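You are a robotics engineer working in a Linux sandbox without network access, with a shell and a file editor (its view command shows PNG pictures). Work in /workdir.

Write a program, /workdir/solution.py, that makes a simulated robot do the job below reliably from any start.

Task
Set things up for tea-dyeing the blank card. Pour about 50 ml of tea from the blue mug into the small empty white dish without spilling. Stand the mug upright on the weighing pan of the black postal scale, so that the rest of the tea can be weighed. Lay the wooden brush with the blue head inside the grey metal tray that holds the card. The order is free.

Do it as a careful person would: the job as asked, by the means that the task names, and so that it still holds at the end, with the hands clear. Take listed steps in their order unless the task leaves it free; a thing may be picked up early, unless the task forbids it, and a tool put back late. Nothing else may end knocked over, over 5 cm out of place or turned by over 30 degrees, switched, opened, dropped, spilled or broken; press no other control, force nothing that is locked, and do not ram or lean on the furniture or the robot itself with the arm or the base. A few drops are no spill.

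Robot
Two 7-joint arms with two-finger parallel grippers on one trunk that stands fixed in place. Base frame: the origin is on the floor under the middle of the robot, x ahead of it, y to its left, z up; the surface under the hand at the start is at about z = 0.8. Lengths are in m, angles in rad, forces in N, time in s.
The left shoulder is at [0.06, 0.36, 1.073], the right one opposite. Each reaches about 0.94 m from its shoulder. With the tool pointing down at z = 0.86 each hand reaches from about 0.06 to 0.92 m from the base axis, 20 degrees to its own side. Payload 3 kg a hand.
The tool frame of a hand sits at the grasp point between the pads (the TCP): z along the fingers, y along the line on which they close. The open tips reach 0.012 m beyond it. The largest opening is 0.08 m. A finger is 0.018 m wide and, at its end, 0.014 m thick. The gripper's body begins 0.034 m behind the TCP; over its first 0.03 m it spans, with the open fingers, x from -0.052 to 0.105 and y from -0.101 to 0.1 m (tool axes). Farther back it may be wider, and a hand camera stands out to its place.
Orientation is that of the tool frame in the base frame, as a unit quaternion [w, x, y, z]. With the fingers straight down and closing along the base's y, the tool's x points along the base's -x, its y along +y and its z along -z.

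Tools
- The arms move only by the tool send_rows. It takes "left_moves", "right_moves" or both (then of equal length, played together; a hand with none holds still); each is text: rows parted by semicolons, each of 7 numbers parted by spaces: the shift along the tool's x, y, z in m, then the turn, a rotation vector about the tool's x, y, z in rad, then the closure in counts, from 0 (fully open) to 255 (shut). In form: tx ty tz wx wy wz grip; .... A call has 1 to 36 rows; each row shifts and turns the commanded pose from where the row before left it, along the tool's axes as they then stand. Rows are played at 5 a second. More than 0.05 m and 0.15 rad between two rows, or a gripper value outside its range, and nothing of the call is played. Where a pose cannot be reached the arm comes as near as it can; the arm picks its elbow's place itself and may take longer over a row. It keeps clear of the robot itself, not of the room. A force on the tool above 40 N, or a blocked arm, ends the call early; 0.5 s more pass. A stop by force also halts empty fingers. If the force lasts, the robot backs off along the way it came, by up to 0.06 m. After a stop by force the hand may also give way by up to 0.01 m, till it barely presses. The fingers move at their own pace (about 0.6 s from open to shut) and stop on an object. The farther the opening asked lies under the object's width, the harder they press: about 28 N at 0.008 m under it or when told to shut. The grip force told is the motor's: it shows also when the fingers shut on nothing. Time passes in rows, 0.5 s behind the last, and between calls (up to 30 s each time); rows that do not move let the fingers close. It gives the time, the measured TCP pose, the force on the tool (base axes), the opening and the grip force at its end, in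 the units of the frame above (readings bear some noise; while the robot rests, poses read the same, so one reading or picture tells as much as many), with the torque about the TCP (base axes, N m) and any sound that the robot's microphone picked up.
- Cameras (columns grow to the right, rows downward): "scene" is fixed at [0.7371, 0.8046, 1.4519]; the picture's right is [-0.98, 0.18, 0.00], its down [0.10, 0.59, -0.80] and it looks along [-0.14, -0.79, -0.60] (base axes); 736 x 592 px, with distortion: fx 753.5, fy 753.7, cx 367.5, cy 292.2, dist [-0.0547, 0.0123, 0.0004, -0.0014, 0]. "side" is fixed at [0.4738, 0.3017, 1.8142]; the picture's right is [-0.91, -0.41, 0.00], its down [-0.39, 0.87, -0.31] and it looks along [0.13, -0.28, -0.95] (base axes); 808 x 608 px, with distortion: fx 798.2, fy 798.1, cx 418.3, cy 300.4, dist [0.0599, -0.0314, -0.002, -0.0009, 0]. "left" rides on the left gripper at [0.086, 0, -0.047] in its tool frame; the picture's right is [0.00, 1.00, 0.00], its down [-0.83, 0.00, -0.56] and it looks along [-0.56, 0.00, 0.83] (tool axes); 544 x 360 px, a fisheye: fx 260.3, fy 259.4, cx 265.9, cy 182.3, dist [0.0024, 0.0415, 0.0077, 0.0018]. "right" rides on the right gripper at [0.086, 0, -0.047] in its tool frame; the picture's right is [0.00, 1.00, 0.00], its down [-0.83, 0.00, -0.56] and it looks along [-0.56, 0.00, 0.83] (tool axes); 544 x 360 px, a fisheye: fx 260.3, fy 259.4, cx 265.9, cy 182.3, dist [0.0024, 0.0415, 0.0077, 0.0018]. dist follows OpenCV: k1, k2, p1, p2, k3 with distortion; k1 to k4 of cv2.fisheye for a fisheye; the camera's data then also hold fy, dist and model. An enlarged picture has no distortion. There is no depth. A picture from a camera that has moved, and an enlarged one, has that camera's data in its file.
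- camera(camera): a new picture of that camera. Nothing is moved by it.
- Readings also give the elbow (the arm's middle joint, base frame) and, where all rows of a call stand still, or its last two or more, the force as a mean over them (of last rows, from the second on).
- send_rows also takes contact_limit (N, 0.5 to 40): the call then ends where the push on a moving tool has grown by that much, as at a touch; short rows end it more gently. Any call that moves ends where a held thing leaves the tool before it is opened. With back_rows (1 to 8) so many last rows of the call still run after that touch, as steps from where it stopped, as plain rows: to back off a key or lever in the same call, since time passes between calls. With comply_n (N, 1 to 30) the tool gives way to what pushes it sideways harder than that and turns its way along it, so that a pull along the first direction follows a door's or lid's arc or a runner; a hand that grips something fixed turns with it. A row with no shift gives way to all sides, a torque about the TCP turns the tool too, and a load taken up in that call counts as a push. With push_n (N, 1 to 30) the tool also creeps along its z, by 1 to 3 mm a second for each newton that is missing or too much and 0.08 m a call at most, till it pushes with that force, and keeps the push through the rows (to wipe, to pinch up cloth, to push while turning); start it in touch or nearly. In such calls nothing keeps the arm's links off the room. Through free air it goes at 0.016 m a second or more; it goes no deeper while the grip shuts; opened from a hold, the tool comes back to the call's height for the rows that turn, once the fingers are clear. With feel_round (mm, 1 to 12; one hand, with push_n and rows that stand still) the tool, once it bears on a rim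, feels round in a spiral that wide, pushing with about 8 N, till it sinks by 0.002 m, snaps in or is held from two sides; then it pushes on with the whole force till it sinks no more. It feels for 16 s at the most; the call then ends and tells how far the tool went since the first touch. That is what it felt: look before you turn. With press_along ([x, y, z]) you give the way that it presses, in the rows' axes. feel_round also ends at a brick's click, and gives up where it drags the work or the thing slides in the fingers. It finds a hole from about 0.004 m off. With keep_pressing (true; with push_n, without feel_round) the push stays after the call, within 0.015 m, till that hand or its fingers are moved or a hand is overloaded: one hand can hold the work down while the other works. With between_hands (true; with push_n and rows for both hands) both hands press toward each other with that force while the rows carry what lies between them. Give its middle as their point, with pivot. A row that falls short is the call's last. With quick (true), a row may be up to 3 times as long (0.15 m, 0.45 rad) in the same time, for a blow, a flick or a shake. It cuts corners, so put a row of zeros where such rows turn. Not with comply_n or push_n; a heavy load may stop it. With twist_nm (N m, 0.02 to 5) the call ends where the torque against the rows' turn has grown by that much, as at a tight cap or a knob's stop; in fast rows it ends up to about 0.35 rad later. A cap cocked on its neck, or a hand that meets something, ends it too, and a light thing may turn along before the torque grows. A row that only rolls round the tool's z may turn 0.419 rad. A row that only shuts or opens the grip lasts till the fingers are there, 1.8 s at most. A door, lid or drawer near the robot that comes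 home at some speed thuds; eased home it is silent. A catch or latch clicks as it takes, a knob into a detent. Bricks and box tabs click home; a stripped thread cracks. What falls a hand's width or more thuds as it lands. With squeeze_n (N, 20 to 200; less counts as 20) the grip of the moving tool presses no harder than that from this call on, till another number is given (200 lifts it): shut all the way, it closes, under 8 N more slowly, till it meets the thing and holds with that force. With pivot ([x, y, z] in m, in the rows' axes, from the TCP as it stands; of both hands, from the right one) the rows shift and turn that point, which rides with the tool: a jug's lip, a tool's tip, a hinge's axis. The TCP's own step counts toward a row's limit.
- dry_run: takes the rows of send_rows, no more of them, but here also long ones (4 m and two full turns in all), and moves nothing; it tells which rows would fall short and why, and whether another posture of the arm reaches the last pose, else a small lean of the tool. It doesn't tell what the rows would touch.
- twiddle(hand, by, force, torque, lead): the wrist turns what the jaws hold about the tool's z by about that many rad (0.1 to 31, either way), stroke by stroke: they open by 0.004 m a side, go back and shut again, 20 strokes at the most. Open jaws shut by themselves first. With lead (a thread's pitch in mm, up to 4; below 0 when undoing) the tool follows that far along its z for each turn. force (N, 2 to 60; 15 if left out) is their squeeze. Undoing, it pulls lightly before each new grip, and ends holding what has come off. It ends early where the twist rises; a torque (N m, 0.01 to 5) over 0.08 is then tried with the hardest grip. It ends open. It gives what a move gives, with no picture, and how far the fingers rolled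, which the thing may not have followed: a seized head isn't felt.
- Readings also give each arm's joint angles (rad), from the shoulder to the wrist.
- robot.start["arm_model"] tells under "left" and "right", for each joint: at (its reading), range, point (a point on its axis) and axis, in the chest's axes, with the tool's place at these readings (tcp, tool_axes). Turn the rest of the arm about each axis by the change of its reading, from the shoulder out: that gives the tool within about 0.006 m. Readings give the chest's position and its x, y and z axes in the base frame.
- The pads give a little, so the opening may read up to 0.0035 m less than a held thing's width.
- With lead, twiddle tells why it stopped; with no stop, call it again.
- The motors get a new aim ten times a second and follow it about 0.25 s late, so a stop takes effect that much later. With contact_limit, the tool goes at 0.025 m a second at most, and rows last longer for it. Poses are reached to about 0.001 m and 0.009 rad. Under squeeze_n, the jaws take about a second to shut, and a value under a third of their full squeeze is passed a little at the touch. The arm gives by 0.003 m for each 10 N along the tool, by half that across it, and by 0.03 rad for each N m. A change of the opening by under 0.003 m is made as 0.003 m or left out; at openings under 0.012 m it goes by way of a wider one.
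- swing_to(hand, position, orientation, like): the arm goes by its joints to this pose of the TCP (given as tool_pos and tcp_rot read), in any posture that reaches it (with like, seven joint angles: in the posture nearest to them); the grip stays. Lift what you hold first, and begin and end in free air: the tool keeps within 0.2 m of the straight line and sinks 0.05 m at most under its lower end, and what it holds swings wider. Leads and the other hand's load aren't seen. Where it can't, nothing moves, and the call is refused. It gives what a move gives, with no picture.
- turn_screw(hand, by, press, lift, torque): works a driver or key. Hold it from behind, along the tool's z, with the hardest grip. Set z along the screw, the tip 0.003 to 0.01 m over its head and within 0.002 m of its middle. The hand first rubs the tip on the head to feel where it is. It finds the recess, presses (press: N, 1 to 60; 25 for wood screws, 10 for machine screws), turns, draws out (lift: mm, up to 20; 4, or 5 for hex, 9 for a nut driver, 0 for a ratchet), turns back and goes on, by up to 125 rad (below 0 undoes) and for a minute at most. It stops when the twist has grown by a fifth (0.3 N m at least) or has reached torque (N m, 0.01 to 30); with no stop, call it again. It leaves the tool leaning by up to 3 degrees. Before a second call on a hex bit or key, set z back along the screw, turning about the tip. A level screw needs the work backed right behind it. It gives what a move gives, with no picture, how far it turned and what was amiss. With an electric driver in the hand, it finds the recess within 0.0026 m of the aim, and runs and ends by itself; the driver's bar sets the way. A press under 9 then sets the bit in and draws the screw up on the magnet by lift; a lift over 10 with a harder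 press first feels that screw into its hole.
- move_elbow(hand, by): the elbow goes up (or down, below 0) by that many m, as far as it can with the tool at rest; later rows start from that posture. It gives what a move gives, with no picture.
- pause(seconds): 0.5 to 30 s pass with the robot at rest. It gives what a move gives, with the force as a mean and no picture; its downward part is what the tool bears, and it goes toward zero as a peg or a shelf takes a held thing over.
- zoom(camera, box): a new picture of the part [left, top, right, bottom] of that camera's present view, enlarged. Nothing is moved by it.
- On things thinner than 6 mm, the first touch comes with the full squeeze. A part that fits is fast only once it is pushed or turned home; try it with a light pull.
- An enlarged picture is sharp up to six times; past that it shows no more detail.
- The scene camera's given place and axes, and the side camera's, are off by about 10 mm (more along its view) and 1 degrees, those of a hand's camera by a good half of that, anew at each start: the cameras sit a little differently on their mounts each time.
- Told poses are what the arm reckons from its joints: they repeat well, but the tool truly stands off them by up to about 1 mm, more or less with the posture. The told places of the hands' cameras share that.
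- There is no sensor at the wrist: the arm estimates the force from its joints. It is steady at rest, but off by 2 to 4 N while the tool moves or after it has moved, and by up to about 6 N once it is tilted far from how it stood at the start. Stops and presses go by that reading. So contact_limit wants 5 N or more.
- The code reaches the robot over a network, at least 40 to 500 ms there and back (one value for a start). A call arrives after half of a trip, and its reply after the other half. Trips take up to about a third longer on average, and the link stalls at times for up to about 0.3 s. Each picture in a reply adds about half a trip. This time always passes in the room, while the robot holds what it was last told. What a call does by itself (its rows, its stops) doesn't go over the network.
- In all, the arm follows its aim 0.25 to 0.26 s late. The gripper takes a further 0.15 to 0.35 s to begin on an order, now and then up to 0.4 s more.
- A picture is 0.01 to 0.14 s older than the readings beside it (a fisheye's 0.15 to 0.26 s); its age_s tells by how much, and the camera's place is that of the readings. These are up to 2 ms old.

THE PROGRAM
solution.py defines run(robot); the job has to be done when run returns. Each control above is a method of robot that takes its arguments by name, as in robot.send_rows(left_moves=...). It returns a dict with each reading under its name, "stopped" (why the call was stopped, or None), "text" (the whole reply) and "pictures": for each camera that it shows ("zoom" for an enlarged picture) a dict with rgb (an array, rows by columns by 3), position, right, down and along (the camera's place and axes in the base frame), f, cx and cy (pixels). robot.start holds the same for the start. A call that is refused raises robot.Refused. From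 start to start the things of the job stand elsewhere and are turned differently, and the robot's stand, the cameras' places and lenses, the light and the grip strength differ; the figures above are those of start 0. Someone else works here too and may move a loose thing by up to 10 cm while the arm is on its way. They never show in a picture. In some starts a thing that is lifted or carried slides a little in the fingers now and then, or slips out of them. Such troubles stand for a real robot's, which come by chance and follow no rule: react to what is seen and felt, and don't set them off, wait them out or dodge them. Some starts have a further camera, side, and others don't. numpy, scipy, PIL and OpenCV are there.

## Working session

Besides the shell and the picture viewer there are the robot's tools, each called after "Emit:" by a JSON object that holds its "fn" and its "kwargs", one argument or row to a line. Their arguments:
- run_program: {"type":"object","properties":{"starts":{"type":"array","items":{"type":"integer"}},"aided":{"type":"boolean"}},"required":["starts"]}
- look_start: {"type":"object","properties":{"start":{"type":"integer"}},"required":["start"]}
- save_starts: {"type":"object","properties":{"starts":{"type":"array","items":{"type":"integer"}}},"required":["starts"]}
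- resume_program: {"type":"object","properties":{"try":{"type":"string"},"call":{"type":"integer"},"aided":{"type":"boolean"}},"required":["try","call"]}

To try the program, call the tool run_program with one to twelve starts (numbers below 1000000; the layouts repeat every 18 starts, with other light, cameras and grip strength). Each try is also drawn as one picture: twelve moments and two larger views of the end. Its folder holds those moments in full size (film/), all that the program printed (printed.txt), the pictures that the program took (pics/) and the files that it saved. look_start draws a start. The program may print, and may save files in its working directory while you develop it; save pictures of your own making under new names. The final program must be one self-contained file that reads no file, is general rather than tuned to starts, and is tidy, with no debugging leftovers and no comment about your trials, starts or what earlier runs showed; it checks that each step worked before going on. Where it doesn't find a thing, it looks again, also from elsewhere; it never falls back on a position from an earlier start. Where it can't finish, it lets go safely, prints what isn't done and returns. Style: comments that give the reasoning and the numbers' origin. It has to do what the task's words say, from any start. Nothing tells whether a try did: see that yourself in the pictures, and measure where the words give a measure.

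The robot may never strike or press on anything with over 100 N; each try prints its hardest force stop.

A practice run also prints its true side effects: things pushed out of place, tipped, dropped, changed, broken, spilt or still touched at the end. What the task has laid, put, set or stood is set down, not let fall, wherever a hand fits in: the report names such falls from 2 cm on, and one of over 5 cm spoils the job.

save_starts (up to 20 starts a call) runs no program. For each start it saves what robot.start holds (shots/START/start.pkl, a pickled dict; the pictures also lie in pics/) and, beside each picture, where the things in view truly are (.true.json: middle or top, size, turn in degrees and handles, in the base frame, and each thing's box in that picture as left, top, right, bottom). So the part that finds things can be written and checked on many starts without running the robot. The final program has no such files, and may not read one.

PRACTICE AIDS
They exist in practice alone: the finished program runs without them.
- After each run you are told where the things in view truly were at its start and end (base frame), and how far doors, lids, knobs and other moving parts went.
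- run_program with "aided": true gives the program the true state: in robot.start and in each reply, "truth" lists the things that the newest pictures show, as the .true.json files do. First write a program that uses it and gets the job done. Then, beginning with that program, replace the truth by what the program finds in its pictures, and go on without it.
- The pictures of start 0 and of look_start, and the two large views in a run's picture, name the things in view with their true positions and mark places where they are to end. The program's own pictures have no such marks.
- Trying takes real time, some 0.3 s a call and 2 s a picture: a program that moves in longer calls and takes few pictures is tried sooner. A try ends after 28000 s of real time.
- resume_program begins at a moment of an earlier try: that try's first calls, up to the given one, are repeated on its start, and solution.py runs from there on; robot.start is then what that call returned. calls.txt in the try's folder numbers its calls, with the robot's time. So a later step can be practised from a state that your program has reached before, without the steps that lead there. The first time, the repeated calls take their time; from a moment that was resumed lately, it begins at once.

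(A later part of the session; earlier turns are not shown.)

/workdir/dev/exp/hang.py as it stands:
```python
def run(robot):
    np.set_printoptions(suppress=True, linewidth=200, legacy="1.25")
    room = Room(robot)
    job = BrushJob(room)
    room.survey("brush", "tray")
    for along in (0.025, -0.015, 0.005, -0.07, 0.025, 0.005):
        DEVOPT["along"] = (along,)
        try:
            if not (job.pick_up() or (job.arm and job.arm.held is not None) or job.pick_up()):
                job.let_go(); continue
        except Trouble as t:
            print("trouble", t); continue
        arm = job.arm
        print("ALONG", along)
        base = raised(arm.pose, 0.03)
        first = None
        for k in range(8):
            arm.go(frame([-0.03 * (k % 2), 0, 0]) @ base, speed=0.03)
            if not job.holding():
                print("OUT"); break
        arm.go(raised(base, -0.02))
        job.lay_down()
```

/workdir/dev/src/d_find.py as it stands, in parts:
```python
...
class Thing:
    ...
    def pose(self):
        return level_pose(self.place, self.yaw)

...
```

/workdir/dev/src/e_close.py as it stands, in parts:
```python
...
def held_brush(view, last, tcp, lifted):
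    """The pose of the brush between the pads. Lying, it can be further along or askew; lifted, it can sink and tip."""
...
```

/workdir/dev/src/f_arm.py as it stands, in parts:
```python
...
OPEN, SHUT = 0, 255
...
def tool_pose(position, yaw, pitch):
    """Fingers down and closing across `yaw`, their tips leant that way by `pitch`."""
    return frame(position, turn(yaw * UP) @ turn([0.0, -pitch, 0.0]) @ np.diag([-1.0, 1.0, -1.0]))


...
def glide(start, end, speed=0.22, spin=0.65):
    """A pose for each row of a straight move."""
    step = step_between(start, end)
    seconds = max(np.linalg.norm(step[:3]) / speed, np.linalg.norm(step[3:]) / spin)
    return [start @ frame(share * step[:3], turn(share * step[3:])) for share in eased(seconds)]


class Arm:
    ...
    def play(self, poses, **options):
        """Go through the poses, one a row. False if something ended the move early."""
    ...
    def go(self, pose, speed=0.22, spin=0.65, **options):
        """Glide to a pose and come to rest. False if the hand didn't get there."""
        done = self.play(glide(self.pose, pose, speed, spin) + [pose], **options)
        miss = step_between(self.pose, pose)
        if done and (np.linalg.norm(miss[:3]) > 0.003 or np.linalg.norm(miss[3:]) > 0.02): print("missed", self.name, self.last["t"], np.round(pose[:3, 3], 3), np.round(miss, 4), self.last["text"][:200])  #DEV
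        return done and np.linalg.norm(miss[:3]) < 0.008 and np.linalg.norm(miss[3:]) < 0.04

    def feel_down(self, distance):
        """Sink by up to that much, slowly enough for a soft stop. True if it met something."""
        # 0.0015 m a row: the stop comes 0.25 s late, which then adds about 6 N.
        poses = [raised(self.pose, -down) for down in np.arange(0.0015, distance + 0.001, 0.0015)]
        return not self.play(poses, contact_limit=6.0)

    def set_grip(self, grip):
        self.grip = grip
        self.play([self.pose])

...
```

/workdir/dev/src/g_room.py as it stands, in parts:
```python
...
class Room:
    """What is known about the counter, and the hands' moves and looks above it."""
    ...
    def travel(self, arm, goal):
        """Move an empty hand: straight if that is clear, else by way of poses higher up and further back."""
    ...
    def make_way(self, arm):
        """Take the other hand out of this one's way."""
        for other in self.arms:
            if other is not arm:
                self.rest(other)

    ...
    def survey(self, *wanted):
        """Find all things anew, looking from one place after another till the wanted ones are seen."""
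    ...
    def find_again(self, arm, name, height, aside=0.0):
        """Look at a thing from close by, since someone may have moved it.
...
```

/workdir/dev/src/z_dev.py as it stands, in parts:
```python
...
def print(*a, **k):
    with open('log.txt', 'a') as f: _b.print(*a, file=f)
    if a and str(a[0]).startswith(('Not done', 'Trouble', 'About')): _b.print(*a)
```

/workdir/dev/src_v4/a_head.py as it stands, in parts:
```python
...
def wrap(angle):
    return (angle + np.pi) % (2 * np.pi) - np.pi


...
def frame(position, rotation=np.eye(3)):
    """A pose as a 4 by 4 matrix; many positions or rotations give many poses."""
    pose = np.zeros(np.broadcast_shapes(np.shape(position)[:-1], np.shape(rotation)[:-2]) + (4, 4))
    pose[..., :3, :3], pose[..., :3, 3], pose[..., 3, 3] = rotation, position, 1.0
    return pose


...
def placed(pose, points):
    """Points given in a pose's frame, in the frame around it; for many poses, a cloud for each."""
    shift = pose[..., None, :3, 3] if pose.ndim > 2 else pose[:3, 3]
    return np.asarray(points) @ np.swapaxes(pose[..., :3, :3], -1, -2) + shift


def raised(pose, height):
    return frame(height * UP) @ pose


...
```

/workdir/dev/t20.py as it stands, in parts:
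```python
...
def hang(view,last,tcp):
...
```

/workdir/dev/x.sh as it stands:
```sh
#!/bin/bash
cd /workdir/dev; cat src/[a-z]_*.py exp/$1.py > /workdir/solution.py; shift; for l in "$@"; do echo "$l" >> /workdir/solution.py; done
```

Emit:
{"fn": "run_program", "kwargs": {
  "starts": [7205,7202,5402,5407,7208]
}}

```text
start 7205: the program ran to its end; ended at 247 s after 183 calls; force stops 0; side effects: none; picture: runs/034_start7205/film.png
truly, at the start (base frame, m): mug middle [0.732, 0.075, 0.847], turned 96.0 degrees; dye dish middle [0.48, 0.136, 0.815], turned -90.0 degrees; postal scale pan top [0.528, 0.276, 0.818], turned -90.0 degrees; paste brush middle [0.728, -0.109, 0.806], turned 9.0 degrees; dyeing tray top [0.51, -0.044, 0.802], turned -90.0 degrees; spray bottle trigger middle [0.73, -0.264, 0.98], turned to -0.0 degrees (shut 0.0, open 20.0); spray bottle middle [0.73, -0.295, 0.912], turned -90.0 degrees; dyeing tray middle [0.51, -0.044, 0.807], turned -90.0 degrees; blank dyeing card middle [0.51, -0.044, 0.802], turned -87.0 degrees; postal scale middle [0.51, 0.276, 0.809], turned -90.0 degrees; sponge middle [0.49, -0.35, 0.816]; postal scale tare button middle [0.424, 0.221, 0.819], slid to -0.0 (shut 0.0, open 0.002); wax pellet middle [0.529, 0.401, 0.805], turned -39.0 degrees; wax pellet middle [0.551, 0.404, 0.805], turned 29.0 degrees; wax pellet middle [0.569, 0.406, 0.805], turned 97.0 degrees; button tin middle [0.74, 0.34, 1.5], turned -90.0 degrees
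truly, at the end (base frame, m): mug middle [0.732, 0.075, 0.847], turned 96.0 degrees; dye dish middle [0.48, 0.136, 0.815], turned -90.0 degrees; postal scale pan top [0.528, 0.276, 0.818], turned -90.0 degrees; paste brush middle [0.705, -0.101, 0.806], turned 12.0 degrees; dyeing tray top [0.51, -0.044, 0.802], turned -90.0 degrees; spray bottle trigger middle [0.73, -0.264, 0.98], turned to -0.0 degrees (shut 0.0, open 20.0); spray bottle middle [0.73, -0.295, 0.912], turned -90.0 degrees; dyeing tray middle [0.51, -0.044, 0.807], turned -90.0 degrees; blank dyeing card middle [0.51, -0.044, 0.802], turned -87.0 degrees; bee seal die middle [0.45, 0.51, 0.844], turned -90.0 degrees; sponge middle [0.49, -0.35, 0.816]; wax pellet middle [0.533, 0.442, 0.805], turned -73.0 degrees; wax pellet middle [0.531, 0.423, 0.805], turned -56.0 degrees; wax pellet middle [0.534, 0.457, 0.805], turned -90.0 degrees; wax pellet middle [0.529, 0.401, 0.805], turned -39.0 degrees; wax pellet middle [0.547, 0.454, 0.805], turned -22.0 degrees
truly, parts that move: spray bottle trigger turns from 0 (shut) to 20 (open) degrees: -0 at the start, -0 to -0 on the way, -0 at the end; postal scale tare button slides from 0 (shut) to 2 (open) mm: -0 at the start, -0 to -0 on the way, -0 at the end; right supply cupboard door turns from 0 (shut) to 108 (open) degrees: 0 at the start, 0 to 0 on the way, 0 at the end

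start 7202: the program ran to its end; ended at 239 s after 140 calls; force stops 0; side effects: none; picture: runs/034_start7202/film.png
truly, at the start (base frame, m): mug middle [0.824, 0.059, 0.847], turned -66.0 degrees; dye dish middle [0.629, 0.007, 0.815], turned 94.0 degrees; postal scale pan top [0.615, 0.17, 0.818], turned -90.0 degrees; paste brush middle [0.801, -0.206, 0.806], turned -74.0 degrees; dyeing tray top [0.545, -0.185, 0.802], turned 83.0 degrees; spray bottle trigger middle [0.817, -0.369, 0.98], turned to -0.0 degrees (shut 0.0, open 20.0); dyeing tray middle [0.545, -0.185, 0.807], turned 83.0 degrees; blank dyeing card middle [0.545, -0.185, 0.802], turned 86.0 degrees; sponge middle [0.54, -0.4, 0.816]; postal scale tare button middle [0.511, 0.115, 0.819], slid to -0.0 (shut 0.0, open 0.002); postal scale middle [0.597, 0.17, 0.809], turned -90.0 degrees; spray bottle middle [0.817, -0.4, 0.912], turned -90.0 degrees; wax pellet middle [0.579, 0.351, 0.805], turned -39.0 degrees; wax pellet middle [0.601, 0.354, 0.805], turned 29.0 degrees; wax pellet middle [0.581, 0.373, 0.805], turned -56.0 degrees; wax pellet middle [0.619, 0.356, 0.805], turned 97.0 degrees
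truly, at the end (base frame, m): mug middle [0.824, 0.06, 0.847], turned -65.0 degrees; dye dish middle [0.629, 0.007, 0.815], turned 94.0 degrees; postal scale pan top [0.615, 0.17, 0.818], turned -90.0 degrees; paste brush middle [0.769, -0.109, 0.806], turned -55.0 degrees; dyeing tray top [0.545, -0.185, 0.802], turned 83.0 degrees; dyeing tray middle [0.545, -0.185, 0.807], turned 83.0 degrees; blank dyeing card middle [0.545, -0.185, 0.802], turned 86.0 degrees; spray bottle trigger middle [0.817, -0.369, 0.98], turned to -0.0 degrees (shut 0.0, open 20.0); bee seal die middle [0.5, 0.46, 0.844], turned -90.0 degrees; spray bottle middle [0.817, -0.4, 0.912], turned -90.0 degrees; postal scale middle [0.597, 0.17, 0.809], turned -90.0 degrees; postal scale tare button middle [0.511, 0.115, 0.819], slid to -0.0 (shut 0.0, open 0.002); stone tile middle [0.51, 0.57, 0.804], turned -90.0 degrees; paste tin middle [0.827, 0.25, 0.811], turned -90.0 degrees; sponge middle [0.54, -0.4, 0.816]; wax pellet middle [0.584, 0.407, 0.805], turned -90.0 degrees
truly, parts that move: spray bottle trigger turns from 0 (shut) to 20 (open) degrees: -0 at the start, -0 to -0 on the way, -0 at the end; postal scale tare button slides from 0 (shut) to 2 (open) mm: -0 at the start, -0 to -0 on the way, -0 at the end; right supply cupboard door turns from 0 (shut) to 108 (open) degrees: 0 at the start, 0 to 0 on the way, 0 at the end

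start 5402: the program ran to its end; ended at 374 s after 211 calls; force stops 0; side effects: none; picture: runs/034_start5402/film.png
truly, at the start (base frame, m): mug middle [0.824, 0.06, 0.847], turned -66.0 degrees; dye dish middle [0.629, 0.007, 0.815], turned 94.0 degrees; postal scale pan top [0.615, 0.17, 0.818], turned -90.0 degrees; paste brush middle [0.801, -0.206, 0.806], turned -74.0 degrees; dyeing tray top [0.545, -0.185, 0.802], turned 83.0 degrees; spray bottle trigger middle [0.817, -0.369, 0.98], turned to -0.0 degrees (shut 0.0, open 20.0); postal scale tare button middle [0.511, 0.115, 0.819], slid to -0.0 (shut 0.0, open 0.002); postal scale middle [0.597, 0.17, 0.809], turned -90.0 degrees; wax pellet middle [0.579, 0.351, 0.805], turned -39.0 degrees; bee seal die middle [0.5, 0.46, 0.844], turned -90.0 degrees; wax pellet middle [0.601, 0.354, 0.805], turned 29.0 degrees; wax pellet middle [0.581, 0.373, 0.805], turned -56.0 degrees; wax pellet middle [0.599, 0.374, 0.805], turned 12.0 degrees; wax pellet middle [0.619, 0.356, 0.805], turned 97.0 degrees; wax pellet middle [0.583, 0.392, 0.805], turned -73.0 degrees; sponge middle [0.54, -0.4, 0.816]
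truly, at the end (base frame, m): mug middle [0.824, 0.06, 0.847], turned -66.0 degrees; dye dish middle [0.629, 0.007, 0.815], turned 94.0 degrees; postal scale pan top [0.615, 0.17, 0.818], turned -90.0 degrees; paste brush middle [0.769, -0.217, 0.806], turned -43.0 degrees; dyeing tray top [0.545, -0.185, 0.802], turned 83.0 degrees; spray bottle trigger middle [0.817, -0.369, 0.98], turned to -0.0 degrees (shut 0.0, open 20.0); spray bottle middle [0.817, -0.4, 0.912], turned -90.0 degrees; dyeing tray middle [0.545, -0.185, 0.807], turned 83.0 degrees; blank dyeing card middle [0.545, -0.185, 0.802], turned 86.0 degrees; bee seal die middle [0.5, 0.46, 0.844], turned -90.0 degrees; sponge middle [0.54, -0.4, 0.816]; stone tile middle [0.51, 0.57, 0.804], turned -90.0 degrees; wax pellet tray middle [0.6, 0.38, 0.806], turned -90.0 degrees; wax warmer switch middle [0.639, 0.51, 0.822], turned to 8.0 degrees (shut 8.0, open -8.0); right supply cupboard door middle [0.437, -0.198, 0.64], turned to 0.0 degrees (shut 0.0, open 108.0); postal scale tare button middle [0.511, 0.115, 0.819], slid to -0.0 (shut 0.0, open 0.002)
truly, parts that move: spray bottle trigger turns from 0 (shut) to 20 (open) degrees: -0 at the start, -0 to -0 on the way, -0 at the end; postal scale tare button slides from 0 (shut) to 2 (open) mm: -0 at the start, -0 to -0 on the way, -0 at the end; right supply cupboard door turns from 0 (shut) to 108 (open) degrees: 0 at the start, 0 to 0 on the way, 0 at the end; wax warmer switch turns from 8 (shut) to -8 (open) degrees: 8 at the start, 8 to 8 on the way, 8 at the end

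start 5407: the program ran to its end; ended at 253 s after 181 calls; force stops 0; side effects: none; picture: runs/034_start5407/film.png
truly, at the start (base frame, m): mug middle [0.782, 0.076, 0.847], turned 79.0 degrees; dye dish middle [0.554, 0.13, 0.815], turned -90.0 degrees; postal scale pan top [0.602, 0.27, 0.818], turned -90.0 degrees; paste brush middle [0.788, -0.117, 0.806], turned 120.0 degrees; dyeing tray top [0.584, -0.05, 0.802], turned -90.0 degrees; spray bottle trigger middle [0.804, -0.269, 0.98], turned to -0.0 degrees (shut 0.0, open 20.0); postal scale middle [0.584, 0.27, 0.809], turned -90.0 degrees; spray bottle middle [0.804, -0.3, 0.912], turned -90.0 degrees; sponge middle [0.54, -0.3, 0.816]; postal scale tare button middle [0.498, 0.215, 0.819], slid to -0.0 (shut 0.0, open 0.002); wax pellet middle [0.619, 0.456, 0.805], turned 97.0 degrees; wax pellet middle [0.601, 0.454, 0.805], turned 29.0 degrees; wax pellet middle [0.579, 0.451, 0.805], turned -39.0 degrees; paste tin middle [0.814, 0.35, 0.811], turned -90.0 degrees; dyeing tray middle [0.584, -0.05, 0.807], turned -90.0 degrees; blank dyeing card middle [0.584, -0.05, 0.802], turned -87.0 degrees
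truly, at the end (base frame, m): mug middle [0.782, 0.076, 0.847], turned 79.0 degrees; dye dish middle [0.554, 0.13, 0.815], turned -90.0 degrees; postal scale pan top [0.602, 0.27, 0.818], turned -90.0 degrees; paste brush middle [0.763, -0.079, 0.806], turned 124.0 degrees; dyeing tray top [0.584, -0.05, 0.802], turned -90.0 degrees; dyeing tray middle [0.584, -0.05, 0.807], turned -90.0 degrees; blank dyeing card middle [0.584, -0.05, 0.802], turned -87.0 degrees; spray bottle trigger middle [0.804, -0.269, 0.98], turned to -0.0 degrees (shut 0.0, open 20.0); spray bottle middle [0.804, -0.3, 0.912], turned -90.0 degrees; bee seal die middle [0.5, 0.56, 0.844], turned -90.0 degrees; sponge middle [0.54, -0.3, 0.816]; wax pellet middle [0.579, 0.451, 0.805], turned -39.0 degrees; wax pellet middle [0.582, 0.473, 0.805], turned -56.0 degrees; wax pellet middle [0.583, 0.492, 0.805], turned -73.0 degrees; wax pellet middle [0.584, 0.507, 0.805], turned -90.0 degrees; wax pellet middle [0.599, 0.474, 0.805], turned 12.0 degrees
truly, parts that move: spray bottle trigger turns from 0 (shut) to 20 (open) degrees: -0 at the start, -0 to -0 on the way, -0 at the end; postal scale tare button slides from 0 (shut) to 2 (open) mm: -0 at the start, -0 to -0 on the way, -0 at the end; right supply cupboard door turns from 0 (shut) to 108 (open) degrees: 0 at the start, 0 to 0 on the way, 0 at the end

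start 7208: the program ran to its end; ended at 269 s after 202 calls; force stops 0; side effects: paste brush was let fall 4 cm into its place; picture: runs/034_start7208/film.png
truly, at the start (base frame, m): mug middle [0.756, 0.221, 0.847], turned -22.0 degrees; dye dish middle [0.53, 0.129, 0.815], turned -90.0 degrees; postal scale pan top [0.578, 0.269, 0.818], turned -90.0 degrees; paste brush middle [0.6, -0.255, 0.806], turned 178.0 degrees; dyeing tray top [0.679, -0.058, 0.802], turned 2.0 degrees; spray bottle trigger middle [0.78, -0.27, 0.98], turned to -0.0 degrees (shut 0.0, open 20.0); spray bottle middle [0.78, -0.301, 0.912], turned -90.0 degrees; postal scale middle [0.56, 0.269, 0.809], turned -90.0 degrees; postal scale tare button middle [0.474, 0.214, 0.819], slid to -0.0 (shut 0.0, open 0.002); wax pellet middle [0.579, 0.401, 0.805], turned -39.0 degrees; wax pellet middle [0.601, 0.404, 0.805], turned 29.0 degrees; wax pellet middle [0.581, 0.423, 0.805], turned -56.0 degrees; sponge middle [0.54, -0.35, 0.816]; wax pellet middle [0.619, 0.406, 0.805], turned 97.0 degrees; wax pellet middle [0.599, 0.424, 0.805], turned 12.0 degrees; bee seal die middle [0.5, 0.51, 0.844], turned -90.0 degrees
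truly, at the end (base frame, m): mug middle [0.756, 0.221, 0.847], turned -22.0 degrees; dye dish middle [0.53, 0.129, 0.815], turned -90.0 degrees; postal scale pan top [0.578, 0.269, 0.818], turned -90.0 degrees; paste brush middle [0.685, -0.197, 0.806], turned 179.0 degrees; dyeing tray top [0.679, -0.058, 0.802], turned 2.0 degrees; spray bottle trigger middle [0.78, -0.27, 0.98], turned to -0.0 degrees (shut 0.0, open 20.0); spray bottle middle [0.78, -0.301, 0.912], turned -90.0 degrees; dyeing tray middle [0.679, -0.058, 0.807], turned 2.0 degrees; blank dyeing card middle [0.679, -0.058, 0.802], turned 5.0 degrees; sponge middle [0.54, -0.35, 0.816]; bee seal die middle [0.5, 0.51, 0.844], turned -90.0 degrees; right supply cupboard door middle [0.437, -0.148, 0.64], turned to 0.0 degrees (shut 0.0, open 108.0); wax pellet middle [0.581, 0.423, 0.805], turned -56.0 degrees; wax pellet middle [0.583, 0.442, 0.805], turned -73.0 degrees; wax pellet middle [0.584, 0.457, 0.805], turned -90.0 degrees; wax pellet middle [0.579, 0.401, 0.805], turned -39.0 degrees
truly, parts that move: spray bottle trigger turns from 0 (shut) to 20 (open) degrees: -0 at the start, -0 to -0 on the way, -0 at the end; postal scale tare button slides from 0 (shut) to 2 (open) mm: -0 at the start, -0 to -0 on the way, -0 at the end; right supply cupboard door turns from 0 (shut) to 108 (open) degrees: 0 at the start, 0 to 0 on the way, 0 at the end
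```

```bash
cd /workdir/runs; for s in 7205 7202 5402 5407 7208; do echo == $s; grep -E "ALONG|lies|hangs|OUT|trouble|^lay|slide " 034_start$s/log.txt | awk '/hangs/{k=$0; sub(/^ *hangs [0-9.]+ /,"",k); n=split(k,a," "); key=a[n-1]; if(key==last){printf "."; next} last=key; printf "\n%s", $0; next} {last=""; printf "\n%s", substr($0,1,70)}'; echo; done
```

```text
== 7205

stopped right 22.8 stopped in row 9 (right hand): the force on the too
  lies [6.  0.5 0. ] 0.0 0.15
ALONG 0.025
OUT
lay [ 0.751  -0.1044  0.8364] 0.0 [-0.1, -1.0, 0.7]
stopped right 43.9 stopped in row 8 (right hand): the force on the too
  lies [-2.  1.  0.] 0.0 0.28
ALONG -0.015
  hangs 50.7 [0. 0. 1.] [1. 0.] 0.28 -1 0.0163
  hangs 53.4 [0. 0. 2.] [2. 0.] 0.3 -2 0.0163
  hangs 56.2 [0. 0. 1.] [1. 0.] 0.31 -1 0.0163.
  hangs 61.6 [0. 0. 1.] [0. 0.] 0.31 1 0.0162
  hangs 64.3 [0. 0. 2.] [2. 0.] 0.28 -2 0.0162
  hangs 67.0 [0. 0. 1.] [0. 0.] 0.3 1 0.0162
  hangs 69.7 [0. 0. 0.] [0. 0.] 0.3 0 0.0162
stopped right 75.5 stopped in row 18 (right hand): the force on the to
lay [ 0.7145 -0.1058  0.8135] 0.0162 [0.2, -0.5, 1.2]
stopped right 89.4 stopped in row 9 (right hand): the force on the too
  lies [5.  0.5 0. ] -1.0 0.2
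ALONG 0.005
  hangs 96.0 [ 2.  0. -1.] [0. 0.] 0.25 -1 0.02
  hangs 98.8 [0. 0. 0.] [0. 0.] 0.2 0 0.02
  hangs 101.5 [ 2.  0. -1.] [0. 0.] 0.2 -1 0.02
  hangs 104.2 [ 2.  0. -1.] [1. 0.] 0.22 -3 0.02
  hangs 107.0 [ 2.  0. -1.] [0. 0.] 0.24 -1 0.02
  hangs 109.6 [2. 0. 0.] [1. 0.] 0.21 -2 0.02
  hangs 112.3 [ 2.  0. -1.] [0. 0.] 0.24 -1 0.02
  hangs 115.1 [ 2.  0. -1.] [1. 0.] 0.2 -3 0.02
stopped right 120.7 stopped in row 17 (right hand): the force on the t
lay [ 0.7345 -0.1017  0.8133] 0.02 [2.1, -1.2, 0.8]
stopped right 134.8 stopped in row 8 (right hand): the force on the to
  lies [-7.   0.5  0. ] -0.5 0.23
ALONG -0.07
  hangs 141.2 [ 2.  0. -2.] [0. 0.] 0.25 -2 0.0166
  hangs 143.9 [0. 0. 0.] [0. 0.] 0.25 0 0.0166
  hangs 146.7 [ 2.  0. -3.] [-1.  0.] 0.23 -4 0.0166
  hangs 149.4 [0. 0. 0.] [0. 0.] 0.26 0 0.0166
  hangs 152.2 [ 0.  0. -1.] [0. 0.] 0.25 -1 0.0166
  hangs 154.8 [ 2.  0. -2.] [0. 0.] 0.23 -2 0.0166
  hangs 157.5 [0. 0. 0.] [0. 0.] 0.27 0 0.0166
  hangs 160.3 [ 2.  0. -2.] [0. 0.] 0.25 -2 0.0166
stopped right 166.1 stopped in row 19 (right hand): the force on the t
lay [ 0.6604 -0.1165  0.8133] 0.0166 [-0.4, -1.8, -0.2]
stopped right 180.3 stopped in row 8 (right hand): the force on the to
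  lies [6.  0.5 0. ] -0.5 0.15
ALONG 0.025
  hangs 187.0 [0. 0. 0.] [0. 0.] 0.16 0 0.0232
  hangs 189.7 [ 2.  0. -1.] [2. 0.] 0.16 -4 0.0232
  hangs 192.3 [0. 0. 0.] [0. 0.] 0.18 0 0.0232
OUT
lay [ 0.7524 -0.097   0.8371] 0.0 [0.6, 0.2, -0.1]
stopped right 209.9 stopped in row 9 (right hand): the force on the to
  lies [-2.  1.  0.] -0.5 0.16
ALONG 0.005
  hangs 216.6 [0. 0. 0.] [-1.  0.] 0.18 -2 0.0202
  hangs 219.3 [ 2.  0. -1.] [0. 0.] 0.2 -1 0.0202
  hangs 222.2 [2. 0. 1.] [0. 0.] 0.18 1 0.0202
  hangs 224.8 [2. 0. 1.] [2. 0.] 0.17 -2 0.0202..
  hangs 233.0 [2. 0. 1.] [-1.  0.] 0.18 -1 0.0202
  hangs 235.7 [2. 0. 0.] [0. 0.] 0.17 0 0.0202
stopped right 241.2 stopped in row 17 (right hand): the force on the t
lay [ 0.7103 -0.1     0.8132] 0.0202 [2.0, 1.8, -0.1]
== 7202

slide right 0.2 [-0.046 -0.039  0.   ] [ 0.796 -0.172  0.821] yaw 0 pi
slide right 0.37 [-0.06  0.    0.  ] [ 0.814 -0.086  0.822] yaw 0 pitc
stopped right 38.3 stopped in row 7 (right hand): the force on the too
slide right 0.36 [-0.06  0.    0.  ] [ 0.813 -0.087  0.822] yaw 0 pitc
stopped right 55.9 stopped in row 7 (right hand): the force on the too
slide right 0.27 [-0.056  0.021  0.   ] [ 0.818 -0.121  0.822] yaw 0 p
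stopped right 73.5 stopped in row 7 (right hand): the force on the too
slide right 0.25 [-0.056  0.021  0.   ] [ 0.813 -0.119  0.822] yaw 0 p
stopped right 91.3 stopped in row 7 (right hand): the force on the too
slide right 0.15 [-0.056  0.021  0.   ] [ 0.811 -0.117  0.821] yaw 0 p
stopped right 108.3 stopped in row 5 (right hand): the force on the to
stopped right 124.8 stopped in row 2 (right hand): the force on the to
slide right 0.1 [-0.046 -0.039  0.   ] [ 0.8   -0.111  0.821] yaw 0 pi
stopped right 144.7 stopped in row 7 (right hand): the force on the to
slide right 0.1 [-0.028  0.01   0.   ] [ 0.79  -0.118  0.821] yaw 0 pi
stopped right 162.0 stopped in row 7 (right hand): the force on the to
slide right 0.1 [-0.023  0.019  0.   ] [ 0.781 -0.113  0.821] yaw 0 pi
stopped right 177.8 stopped in row 6 (right hand): the force on the to
stopped right 195.8 stopped in row 9 (right hand): the force on the to
  lies [7. 0. 0.] -3.0 0.23
ALONG 0.005
  hangs 203.2 [0. 0. 0.] [0. 0.] 0.24 0 0.019.....
  hangs 222.2 [ 2.  0. -1.] [0. 0.] 0.24 -1 0.019
  hangs 225.4 [2. 0. 0.] [0. 0.] 0.24 0 0.019
stopped right 231.9 stopped in row 19 (right hand): the force on the t
lay [ 0.7685 -0.1103  0.8148] 0.019 [1.3, 0.1, 0.5]
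== 5402

slide right 0.2 [-0.046 -0.039  0.   ] [ 0.798 -0.172  0.821] yaw 0 pi
stopped right 26.2 stopped in row 6 (right hand): the force on the too
slide right 0.1 [-0.03  0.    0.  ] [ 0.8   -0.214  0.821] yaw 0 pitch
stopped right 44.2 stopped in row 6 (right hand): the force on the too
stopped right 63.0 stopped in row 8 (right hand): the force on the too
  lies [-1. -1.  0.] 0.5 0.18
ALONG -0.015
  hangs 71.4 [-2.  0.  0.] [-1. -1.] 0.08 -2 0.0165.
  hangs 78.2 [0. 0. 0.] [ 0. -1.] 0.11 0 0.0165..
  hangs 88.4 [0. 0. 0.] [-1. -1.] 0.1 -2 0.0165
  hangs 91.9 [-2.  0.  1.] [ 0. -2.] 0.04 1 0.0162.
stopped right 102.1 stopped in row 18 (right hand): the force on the t
lay [ 0.7778 -0.1998  0.8167] 0.0162 [0.5, 0.2, -0.5]
stopped right 127.8 stopped in row 8 (right hand): the force on the to
  lies [ 4.  -0.5  0. ] -1.5 0.14
ALONG 0.005
  hangs 136.0 [0. 0. 0.] [0. 0.] 0.13 0 0.0201.
  hangs 142.8 [-2.  0.  1.] [-1.  1.] 0.1 -1 0.0198
  hangs 146.2 [2. 0. 0.] [0. 1.] 0.08 0 0.0198
  hangs 149.6 [0. 0. 0.] [-1.  0.] 0.08 -2 0.0198
  hangs 153.0 [-2.  0.  0.] [0. 1.] 0.12 0 0.0198
  hangs 156.4 [0. 0. 0.] [-1.  0.] 0.08 -2 0.0198
  hangs 159.8 [0. 0. 0.] [0. 1.] 0.11 0 0.0198
stopped right 166.7 stopped in row 19 (right hand): the force on the t
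lay [ 0.7924 -0.2213  0.816 ] 0.0198 [-0.3, -0.5, 0.5]
stopped right 190.5 stopped in row 8 (right hand): the force on the to
  lies [-7. -1.  0.] 0.0 0.2
ALONG -0.07
  hangs 198.2 [-2.  0. -1.] [6. 0.] 0.24 -18 0.0162....
  hangs 215.2 [-2.  0.  0.] [5. 0.] 0.22 -14 0.0162
  hangs 218.6 [-2.  0. -1.] [6. 0.] 0.24 -18 0.0162.
stopped right 228.7 stopped in row 18 (right hand): the force on the t
lay [ 0.7372 -0.1736  0.8137] 0.0162 [0.1, -0.8, 2.4]
slide right 0.1 [-0.028  0.01   0.   ] [ 0.796 -0.222  0.821] yaw 0 pi
stopped right 246.1 stopped in row 5 (right hand): the force on the to
stopped right 264.9 stopped in row 9 (right hand): the force on the to
  lies [ 3.  -0.5  0. ] -1.0 0.03
ALONG 0.025
  hangs 272.6 [-2.  0.  1.] [-1.  0.] 0.06 -1 0.024
  hangs 276.0 [-2.  0.  1.] [-2. -1.] 0.01 -3 0.024
  hangs 279.5 [-2.  0.  1.] [-1.  0.] 0.02 -1 0.024
  hangs 282.9 [0. 0. 0.] [-1.  0.] 0.04 -2 0.024
  hangs 286.3 [-2.  0.  1.] [-2.  0.] 0.04 -3 0.024
  hangs 289.8 [0. 0. 0.] [-2.  0.] 0.06 -4 0.024
  hangs 293.2 [-2.  0.  1.] [-2.  0.] 0.01 -3 0.024
  hangs 296.6 [-2.  0.  0.] [-3.  0.] 0.07 -7 0.024
stopped right 303.3 stopped in row 18 (right hand): the force on the t
lay [ 0.7894 -0.2324  0.8155] 0.024 [-0.2, 0.5, 2.2]
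stopped right 328.6 stopped in row 8 (right hand): the force on the to
  lies [ 3. -1.  0.] -0.5 0.12
ALONG 0.005
  hangs 336.8 [0. 0. 0.] [0. 0.] 0.15 0 0.0201
  hangs 340.2 [0. 0. 1.] [0. 0.] 0.1 1 0.0201.
  hangs 347.0 [2. 0. 0.] [0. 0.] 0.15 0 0.0201.
  hangs 353.9 [-2.  0.  1.] [-1.  0.] 0.14 -1 0.0201
  hangs 357.3 [0. 0. 0.] [0. 0.] 0.12 0 0.0201
  hangs 360.8 [2. 0. 0.] [-1. -1.] 0.07 -2 0.0201
stopped right 367.3 stopped in row 17 (right hand): the force on the t
lay [ 0.773  -0.2207  0.8151] 0.0201 [1.3, -1.6, 1.3]
== 5407

stopped right 23.8 stopped in row 9 (right hand): the force on the too
  lies [3. 0. 0.] -5.0 0.25
ALONG 0.025
  hangs 30.4 [-2.  0. -1.] [0. 0.] 0.3 -1 0.0226
OUT
lay [ 0.778  -0.0986  0.8358] 0.0 [-0.3, -0.9, 1.3]
stopped right 54.1 stopped in row 9 (right hand): the force on the too
  lies [ 2.  -0.5  0. ] -0.5 0.32
ALONG -0.015
  hangs 60.5 [-2.  0. -1.] [0. 0.] 0.3 -1 0.0159..
  hangs 68.3 [-2.  0. -2.] [0. 0.] 0.26 -2 0.0159
  hangs 70.9 [-2.  0. -1.] [0. 0.] 0.35 -1 0.0159...
stopped right 84.4 stopped in row 18 (right hand): the force on the to
lay [ 0.7762 -0.1173  0.8139] 0.0159 [-1.2, -0.4, 3.0]
stopped right 104.7 stopped in row 9 (right hand): the force on the to
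  lies [ 3. -1.  0.] 0.0 0.34
ALONG 0.005
  hangs 111.0 [-2.  0. -2.] [0. 0.] 0.36 -2 0.0191.
  hangs 116.2 [-2.  0. -1.] [0. 0.] 0.36 -1 0.0191.
  hangs 121.4 [-2.  0. -2.] [0. 0.] 0.37 -2 0.0191
  hangs 124.0 [-2.  0. -1.] [0. 0.] 0.38 -1 0.0191..
stopped right 134.9 stopped in row 19 (right hand): the force on the t
lay [ 0.7639 -0.1029  0.8133] 0.0191 [-0.6, 0.0, 2.4]
slide right 0.22 [-0.005  0.03   0.   ] [ 0.796 -0.133  0.821] yaw 0 p
stopped right 152.2 stopped in row 7 (right hand): the force on the to
slide right 0.32 [0.005 0.03  0.   ] [ 0.768 -0.08   0.821] yaw 40 pit
stopped right 168.4 stopped in row 7 (right hand): the force on the to
stopped right 188.8 stopped in row 9 (right hand): the force on the to
  lies [ 2.  -1.5  0. ] 2.5 0.21
ALONG 0.025
  hangs 195.2 [ 0.  0. -1.] [-1.  0.] 0.24 -3 0.0229
  hangs 197.8 [ 0.  0. -1.] [0. 0.] 0.24 -1 0.0229..
  hangs 205.7 [ 0.  0. -1.] [-1.  0.] 0.25 -3 0.0229
  hangs 208.3 [ 0.  0. -1.] [0. 0.] 0.26 -1 0.0229..
stopped right 218.8 stopped in row 16 (right hand): the force on the t
lay [ 0.7465 -0.0602  0.8132] 0.022 [-1.1, 0.5, 1.9]
stopped right 241.0 stopped in row 9 (right hand): the force on the to
  lies [ 4.  -1.5  0. ] 0.0 0.23
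ALONG 0.005
OUT
lay [ 0.7554 -0.0748  0.835 ] 0.0 [-0.4, -0.2, 1.8]
== 7208

stopped right 22.6 stopped in row 8 (right hand): the force on the too
  lies [3. 0. 0.] -0.5 0.22
ALONG 0.025
  hangs 29.4 [ 0.  0. -2.] [0. 0.] 0.28 -2 0.0226.......
stopped right 54.2 stopped in row 18 (right hand): the force on the to
lay [ 0.5794 -0.2554  0.8133] 0.0226 [0.5, 1.5, -0.3]
stopped right 67.9 stopped in row 8 (right hand): the force on the too
  lies [ 4.  -0.5  0. ] 0.5 0.28
ALONG -0.015
  hangs 74.6 [ 0.  0. -1.] [ 0. -1.] 0.3 -1 0.0155.
  hangs 80.2 [ 0.  0. -2.] [1. 0.] 0.28 -4 0.0155
  hangs 82.9 [ 0.  0. -1.] [ 1. -1.] 0.32 -3 0.0155
  hangs 85.6 [ 0.  0. -1.] [ 0. -1.] 0.31 -1 0.0155..
  hangs 93.9 [ 0.  0. -1.] [ 1. -1.] 0.3 -3 0.0155
stopped right 99.7 stopped in row 18 (right hand): the force on the to
lay [ 0.6197 -0.257   0.8135] 0.0155 [1.6, -0.1, 2.1]
stopped right 113.5 stopped in row 8 (right hand): the force on the to
  lies [ 3.  -0.5  0. ] -0.5 0.25
ALONG 0.005
  hangs 120.2 [-2.  0. -2.] [1. 1.] 0.28 -4 0.0192.
  hangs 125.6 [ 0.  0. -2.] [0. 0.] 0.27 -2 0.0192
  hangs 128.3 [-2.  0. -2.] [1. 1.] 0.3 -4 0.0192.
  hangs 133.7 [-2.  0. -3.] [0. 1.] 0.31 -3 0.0192
  hangs 136.4 [-2.  0. -2.] [1. 1.] 0.28 -4 0.0192.
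stopped right 145.0 stopped in row 19 (right hand): the force on the t
lay [ 0.5991 -0.2561  0.8132] 0.0192 [2.4, -1.1, 0.2]
stopped right 159.3 stopped in row 8 (right hand): the force on the to
  lies [ 2.  -0.5  0. ] 0.0 0.2
ALONG -0.07
  hangs 166.0 [-2.  0. -1.] [0. 0.] 0.22 -1 0.0166
  hangs 168.7 [2. 0. 0.] [0. 0.] 0.21 0 0.0166..
  hangs 176.8 [-2.  0. -1.] [0. 0.] 0.23 -1 0.0166.
  hangs 182.2 [-2.  0.  0.] [0. 0.] 0.17 0 0.0166
  hangs 185.0 [-2.  0. -1.] [0. 0.] 0.18 -1 0.0166
stopped right 190.8 stopped in row 18 (right hand): the force on the t
lay [ 0.6727 -0.2587  0.8154] 0.0163 [0.6, -0.7, 0.7]
stopped right 211.0 stopped in row 8 (right hand): the force on the to
  lies [4. 0. 0.] 0.0 0.24
ALONG 0.025
  hangs 217.7 [0. 0. 0.] [3. 0.] 0.27 -4 0.0226.
  hangs 223.1 [ 0.  0. -1.] [-2.  0.] 0.24 -5 0.0226
  hangs 225.8 [ 0.  0. -1.] [1. 0.] 0.26 -2 0.0226.
  hangs 231.3 [0. 0. 0.] [3. 0.] 0.26 -4 0.0226
  hangs 234.1 [ 0.  0. -1.] [-2.  0.] 0.24 -5 0.0226
  hangs 236.8 [0. 0. 0.] [3. 0.] 0.28 -4 0.0226
stopped right 242.3 stopped in row 17 (right hand): the force on the t
lay [ 0.6571 -0.1983  0.8134] 0.0226 [0.5, -1.5, 0.0]
stopped right 255.9 stopped in row 8 (right hand): the force on the to
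  lies [ 4.  -0.5  0. ] 0.0 0.32
ALONG 0.005
OUT
lay [ 0.6768 -0.1998  0.8372] 0.0 [0.8, -1.3, 0.0]
```

```bash
cd /workdir/runs; cut -c1-260 034_start7202/log.txt | head -40; echo; cut -c1-260 034_start5402/log.txt | head -14
```

```text
wall 0.876 scale (0.592 0.168 0) tray (0.540 -0.186 83) dish None mug (0.814 0.074 -72) brush (0.794 -0.205 -73) ['purple(0.808 -0.401 0)', 'green(0.537 -0.400 0)', 'red(0.597 0.375 0)']
again brush (array([ 0.7979, -0.206 ,  0.808 ]), -73, 1.87)
slide right 0.2 [-0.046 -0.039  0.   ] [ 0.796 -0.172  0.821] yaw 0 pitch 0.1
again brush (array([ 0.8175, -0.1195,  0.808 ]), -75, 1.87)
slide right 0.37 [-0.06  0.    0.  ] [ 0.814 -0.086  0.822] yaw 0 pitch 0.25
stopped right 38.3 stopped in row 7 (right hand): the force on the tool changed by as much as was asked; the commanded pose now lies on the row's line, as far along as t [ 0.8141 -0.086   0.8233] [0.2, -0.4, 1.2]
slid [-0.0597 -0.0009 -0.0009] [-0.6, -2.2, 0.7]
again brush (array([ 0.816 , -0.1205,  0.808 ]), -76, 1.88)
slide right 0.36 [-0.06  0.    0.  ] [ 0.813 -0.087  0.822] yaw 0 pitch 0.25
stopped right 55.9 stopped in row 7 (right hand): the force on the tool changed by as much as was asked; the commanded pose now lies on the row's line, as far along as t [ 0.8134 -0.0868  0.8233] [-0.9, -1.1, 1.9]
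slid [-0.0601 -0.0005 -0.0007] [0.7, -3.0, 0.9]
again brush (array([ 0.8119, -0.121 ,  0.808 ]), -77, 1.88)
slide right 0.27 [-0.056  0.021  0.   ] [ 0.818 -0.121  0.822] yaw 0 pitch 0.25
stopped right 73.5 stopped in row 7 (right hand): the force on the tool changed by as much as was asked; the commanded pose now lies on the row's line, as far along as t [ 0.8171 -0.1206  0.8234] [0.2, -1.5, 0.8]
slid [-0.057   0.0206 -0.0002] [0.1, -2.2, 2.4]
again brush (array([ 0.8077, -0.1187,  0.808 ]), -76, 1.86)
slide right 0.25 [-0.056  0.021  0.   ] [ 0.813 -0.119  0.822] yaw 0 pitch 0.25
stopped right 91.3 stopped in row 7 (right hand): the force on the tool changed by as much as was asked; the commanded pose now lies on the row's line, as far along as t [ 0.8133 -0.119   0.8233] [1.3, -3.0, 0.7]
slid [-0.0565  0.0199 -0.0009] [0.5, 0.1, 1.1]
again brush (array([ 0.8036, -0.1169,  0.808 ]), -76, 1.86)
slide right 0.15 [-0.056  0.021  0.   ] [ 0.811 -0.117  0.821] yaw 0 pitch 0.1
stopped right 108.3 stopped in row 5 (right hand): the force on the tool changed by as much as was asked; the commanded pose now lies on the row's line, as far along as t [ 0.8117 -0.1168  0.8225] [-0.7, -0.9, 0.9]
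slid [-0.0557  0.0207  0.0003] [0.4, -0.8, 0.1]
again brush (array([ 0.7908, -0.1107,  0.808 ]), -75, 1.87)
grasp right 2.06 [ 0.773 -0.043  0.814] yaw -65 pitch 0.2 0.045
shows wood 24 1.0
shows blue 12 0.97
stopped right 124.8 stopped in row 2 (right hand): the force on the tool changed by as much as was asked; the commanded pose now lies on the row's line, as far along as t [ 0.7738 -0.0428  0.8463] [-0.7, -1.4, 0.5]
detour [0.004 0.008 0.01  0.014]
again brush (array([ 0.7919, -0.1115,  0.808 ]), -75, 1.87)
slide right 0.1 [-0.046 -0.039  0.   ] [ 0.8   -0.111  0.821] yaw 0 pitch 0.1
stopped right 144.7 stopped in row 7 (right hand): the force on the tool changed by as much as was asked; the commanded pose now lies on the row's line, as far along as t [ 0.8005 -0.1113  0.8226] [0.2, -1.6, -0.2]
slid [-0.0454 -0.0379 -0.0006] [-0.1, -1.0, 1.0]
again brush (array([ 0.7825, -0.1182,  0.808 ]), -74, 1.88)
slide right 0.1 [-0.028  0.01   0.   ] [ 0.79  -0.118  0.821] yaw 0 pitch 0.1
stopped right 162.0 stopped in row 7 (right hand): the force on the tool changed by as much as was asked; the commanded pose now lies on the row's line, as far along as t [ 0.7901 -0.1186  0.8224] [-1.5, -0.7, 0.9]
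slid [-0.0287  0.0101 -0.0006] [0.2, -0.4, 2.0]
again brush (array([ 0.7738, -0.1135,  0.808 ]), -72, 1.87)
slide right 0.1 [-0.023  0.019  0.   ] [ 0.781 -0.113  0.821] yaw 0 pitch 0.1
stopped right 177.8 stopped in row 6 (right hand): the force on the tool changed by as much as was asked; the commanded pose now lies on the row's line, as far along as t [ 0.7809 -0.1136  0.8228] [0.5, -1.4, 1.8]

wall 0.880 scale (0.596 0.168 0) tray (0.542 -0.186 83) dish None mug (0.820 0.072 -72) brush (0.798 -0.207 -73) ['purple(0.813 -0.399 0)', 'green(0.537 -0.402 0)', 'red(0.598 0.377 0)']
again brush (array([ 0.8001, -0.2056,  0.808 ]), -74, 1.88)
slide right 0.2 [-0.046 -0.039  0.   ] [ 0.798 -0.172  0.821] yaw 0 pitch 0.1
stopped right 26.2 stopped in row 6 (right hand): the force on the tool changed by as much as was asked; the commanded pose now lies on the row's line, as far along as t [ 0.798 -0.172  0.823] [-0.7, -1.5, 2.3]
slid [-0.0455 -0.0386  0.0006] [1.2, -0.8, -0.4]
again brush (array([ 0.7918, -0.2139,  0.808 ]), -71, 1.88)
slide right 0.1 [-0.03  0.    0.  ] [ 0.8   -0.214  0.821] yaw 0 pitch 0.1
stopped right 44.2 stopped in row 6 (right hand): the force on the tool changed by as much as was asked; the commanded pose now lies on the row's line, as far along as t [ 0.7999 -0.2135  0.8231] [0.1, -2.7, 1.4]
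slid [-0.0296  0.0001  0.0001] [2.5, -0.8, -0.3]
again brush (array([ 0.7821, -0.2131,  0.808 ]), -71, 1.88)
grasp right 1.21 [ 0.777 -0.199  0.815] yaw -51 pitch 0.3 0.05
shows wood 24 1.0
shows blue 2 0.43
stopped right 63.0 stopped in row 8 (right hand): the force on the tool changed by as much as was asked; the commanded pose now lies on the row's line, as far along as t [ 0.7772 -0.1996  0.8145] [-0.5, -1.4, 1.4]
```

```bash
cd /workdir/dev
cat > exp/drag.py <<'E'
def run(robot):
    np.set_printoptions(suppress=True, linewidth=200, legacy="1.25")
    room = Room(robot)
    room.survey("brush", "tray")
    arm = room.arms[1]
    room.make_way(arm)
    k = 0
    for mode, pitch in (("plain", 0.1), ("deep", 0.1), ("push", 0.1), ("push", 0.3), ("push", 0.0), ("hook", 0.1), ("hook", 0.3)):
        room.find_again(arm, "brush", 0.19); room.find_again(arm, "brush", 0.19) if k == 0 else None
        b = room.brush; before = b.place.copy(); yaw0 = b.yaw
        shift = np.array([-0.03 if b.place[0] > 0.765 or mode == "hook" else 0.03, 0, 0]); k += 1
        spot = placed(b.pose(), (0.015, 0, 0))
        if mode == "hook": spot = spot + (0.016, 0, -0.008)
        touch = tool_pose(spot, wrap(2 * (b.yaw + np.pi / 2)) / 2, pitch) @ frame((-0.009, 0.0, -0.0125))
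        arm.grip = SHUT
        room.travel(arm, raised(touch, 0.04)); arm.go(raised(touch, 0.006), contact_limit=8.0); arm.feel_down(0.011)
        z0 = arm.pose[2, 3]
        if mode == "push":
            arm.play([arm.pose] * 4 + glide(arm.pose, frame(shift) @ arm.pose, 0.03), push_n=7.0)
        else:
            pressed = raised(arm.pose, {"plain": -0.0015, "deep": -0.0035, "hook": 0.001}[mode])
            arm.play([pressed] * 2 + glide(pressed, frame(shift) @ pressed, 0.04), contact_limit=25.0)
        f = arm.last["right_wrist_force"]; z1 = arm.pose[2, 3]
        arm.go(raised(arm.pose, 0.05), speed=0.1); arm.set_grip(OPEN)
        room.find_again(arm, "brush", 0.19)
        print("DRAG", mode, pitch, shift, np.round(room.brush.place - before, 4), round(np.degrees(room.brush.yaw - yaw0)), f, round(z0, 4), round(z1, 4))
E
./x.sh drag "DEVOPT.update(record=False)"
```

```text
(no output)
```

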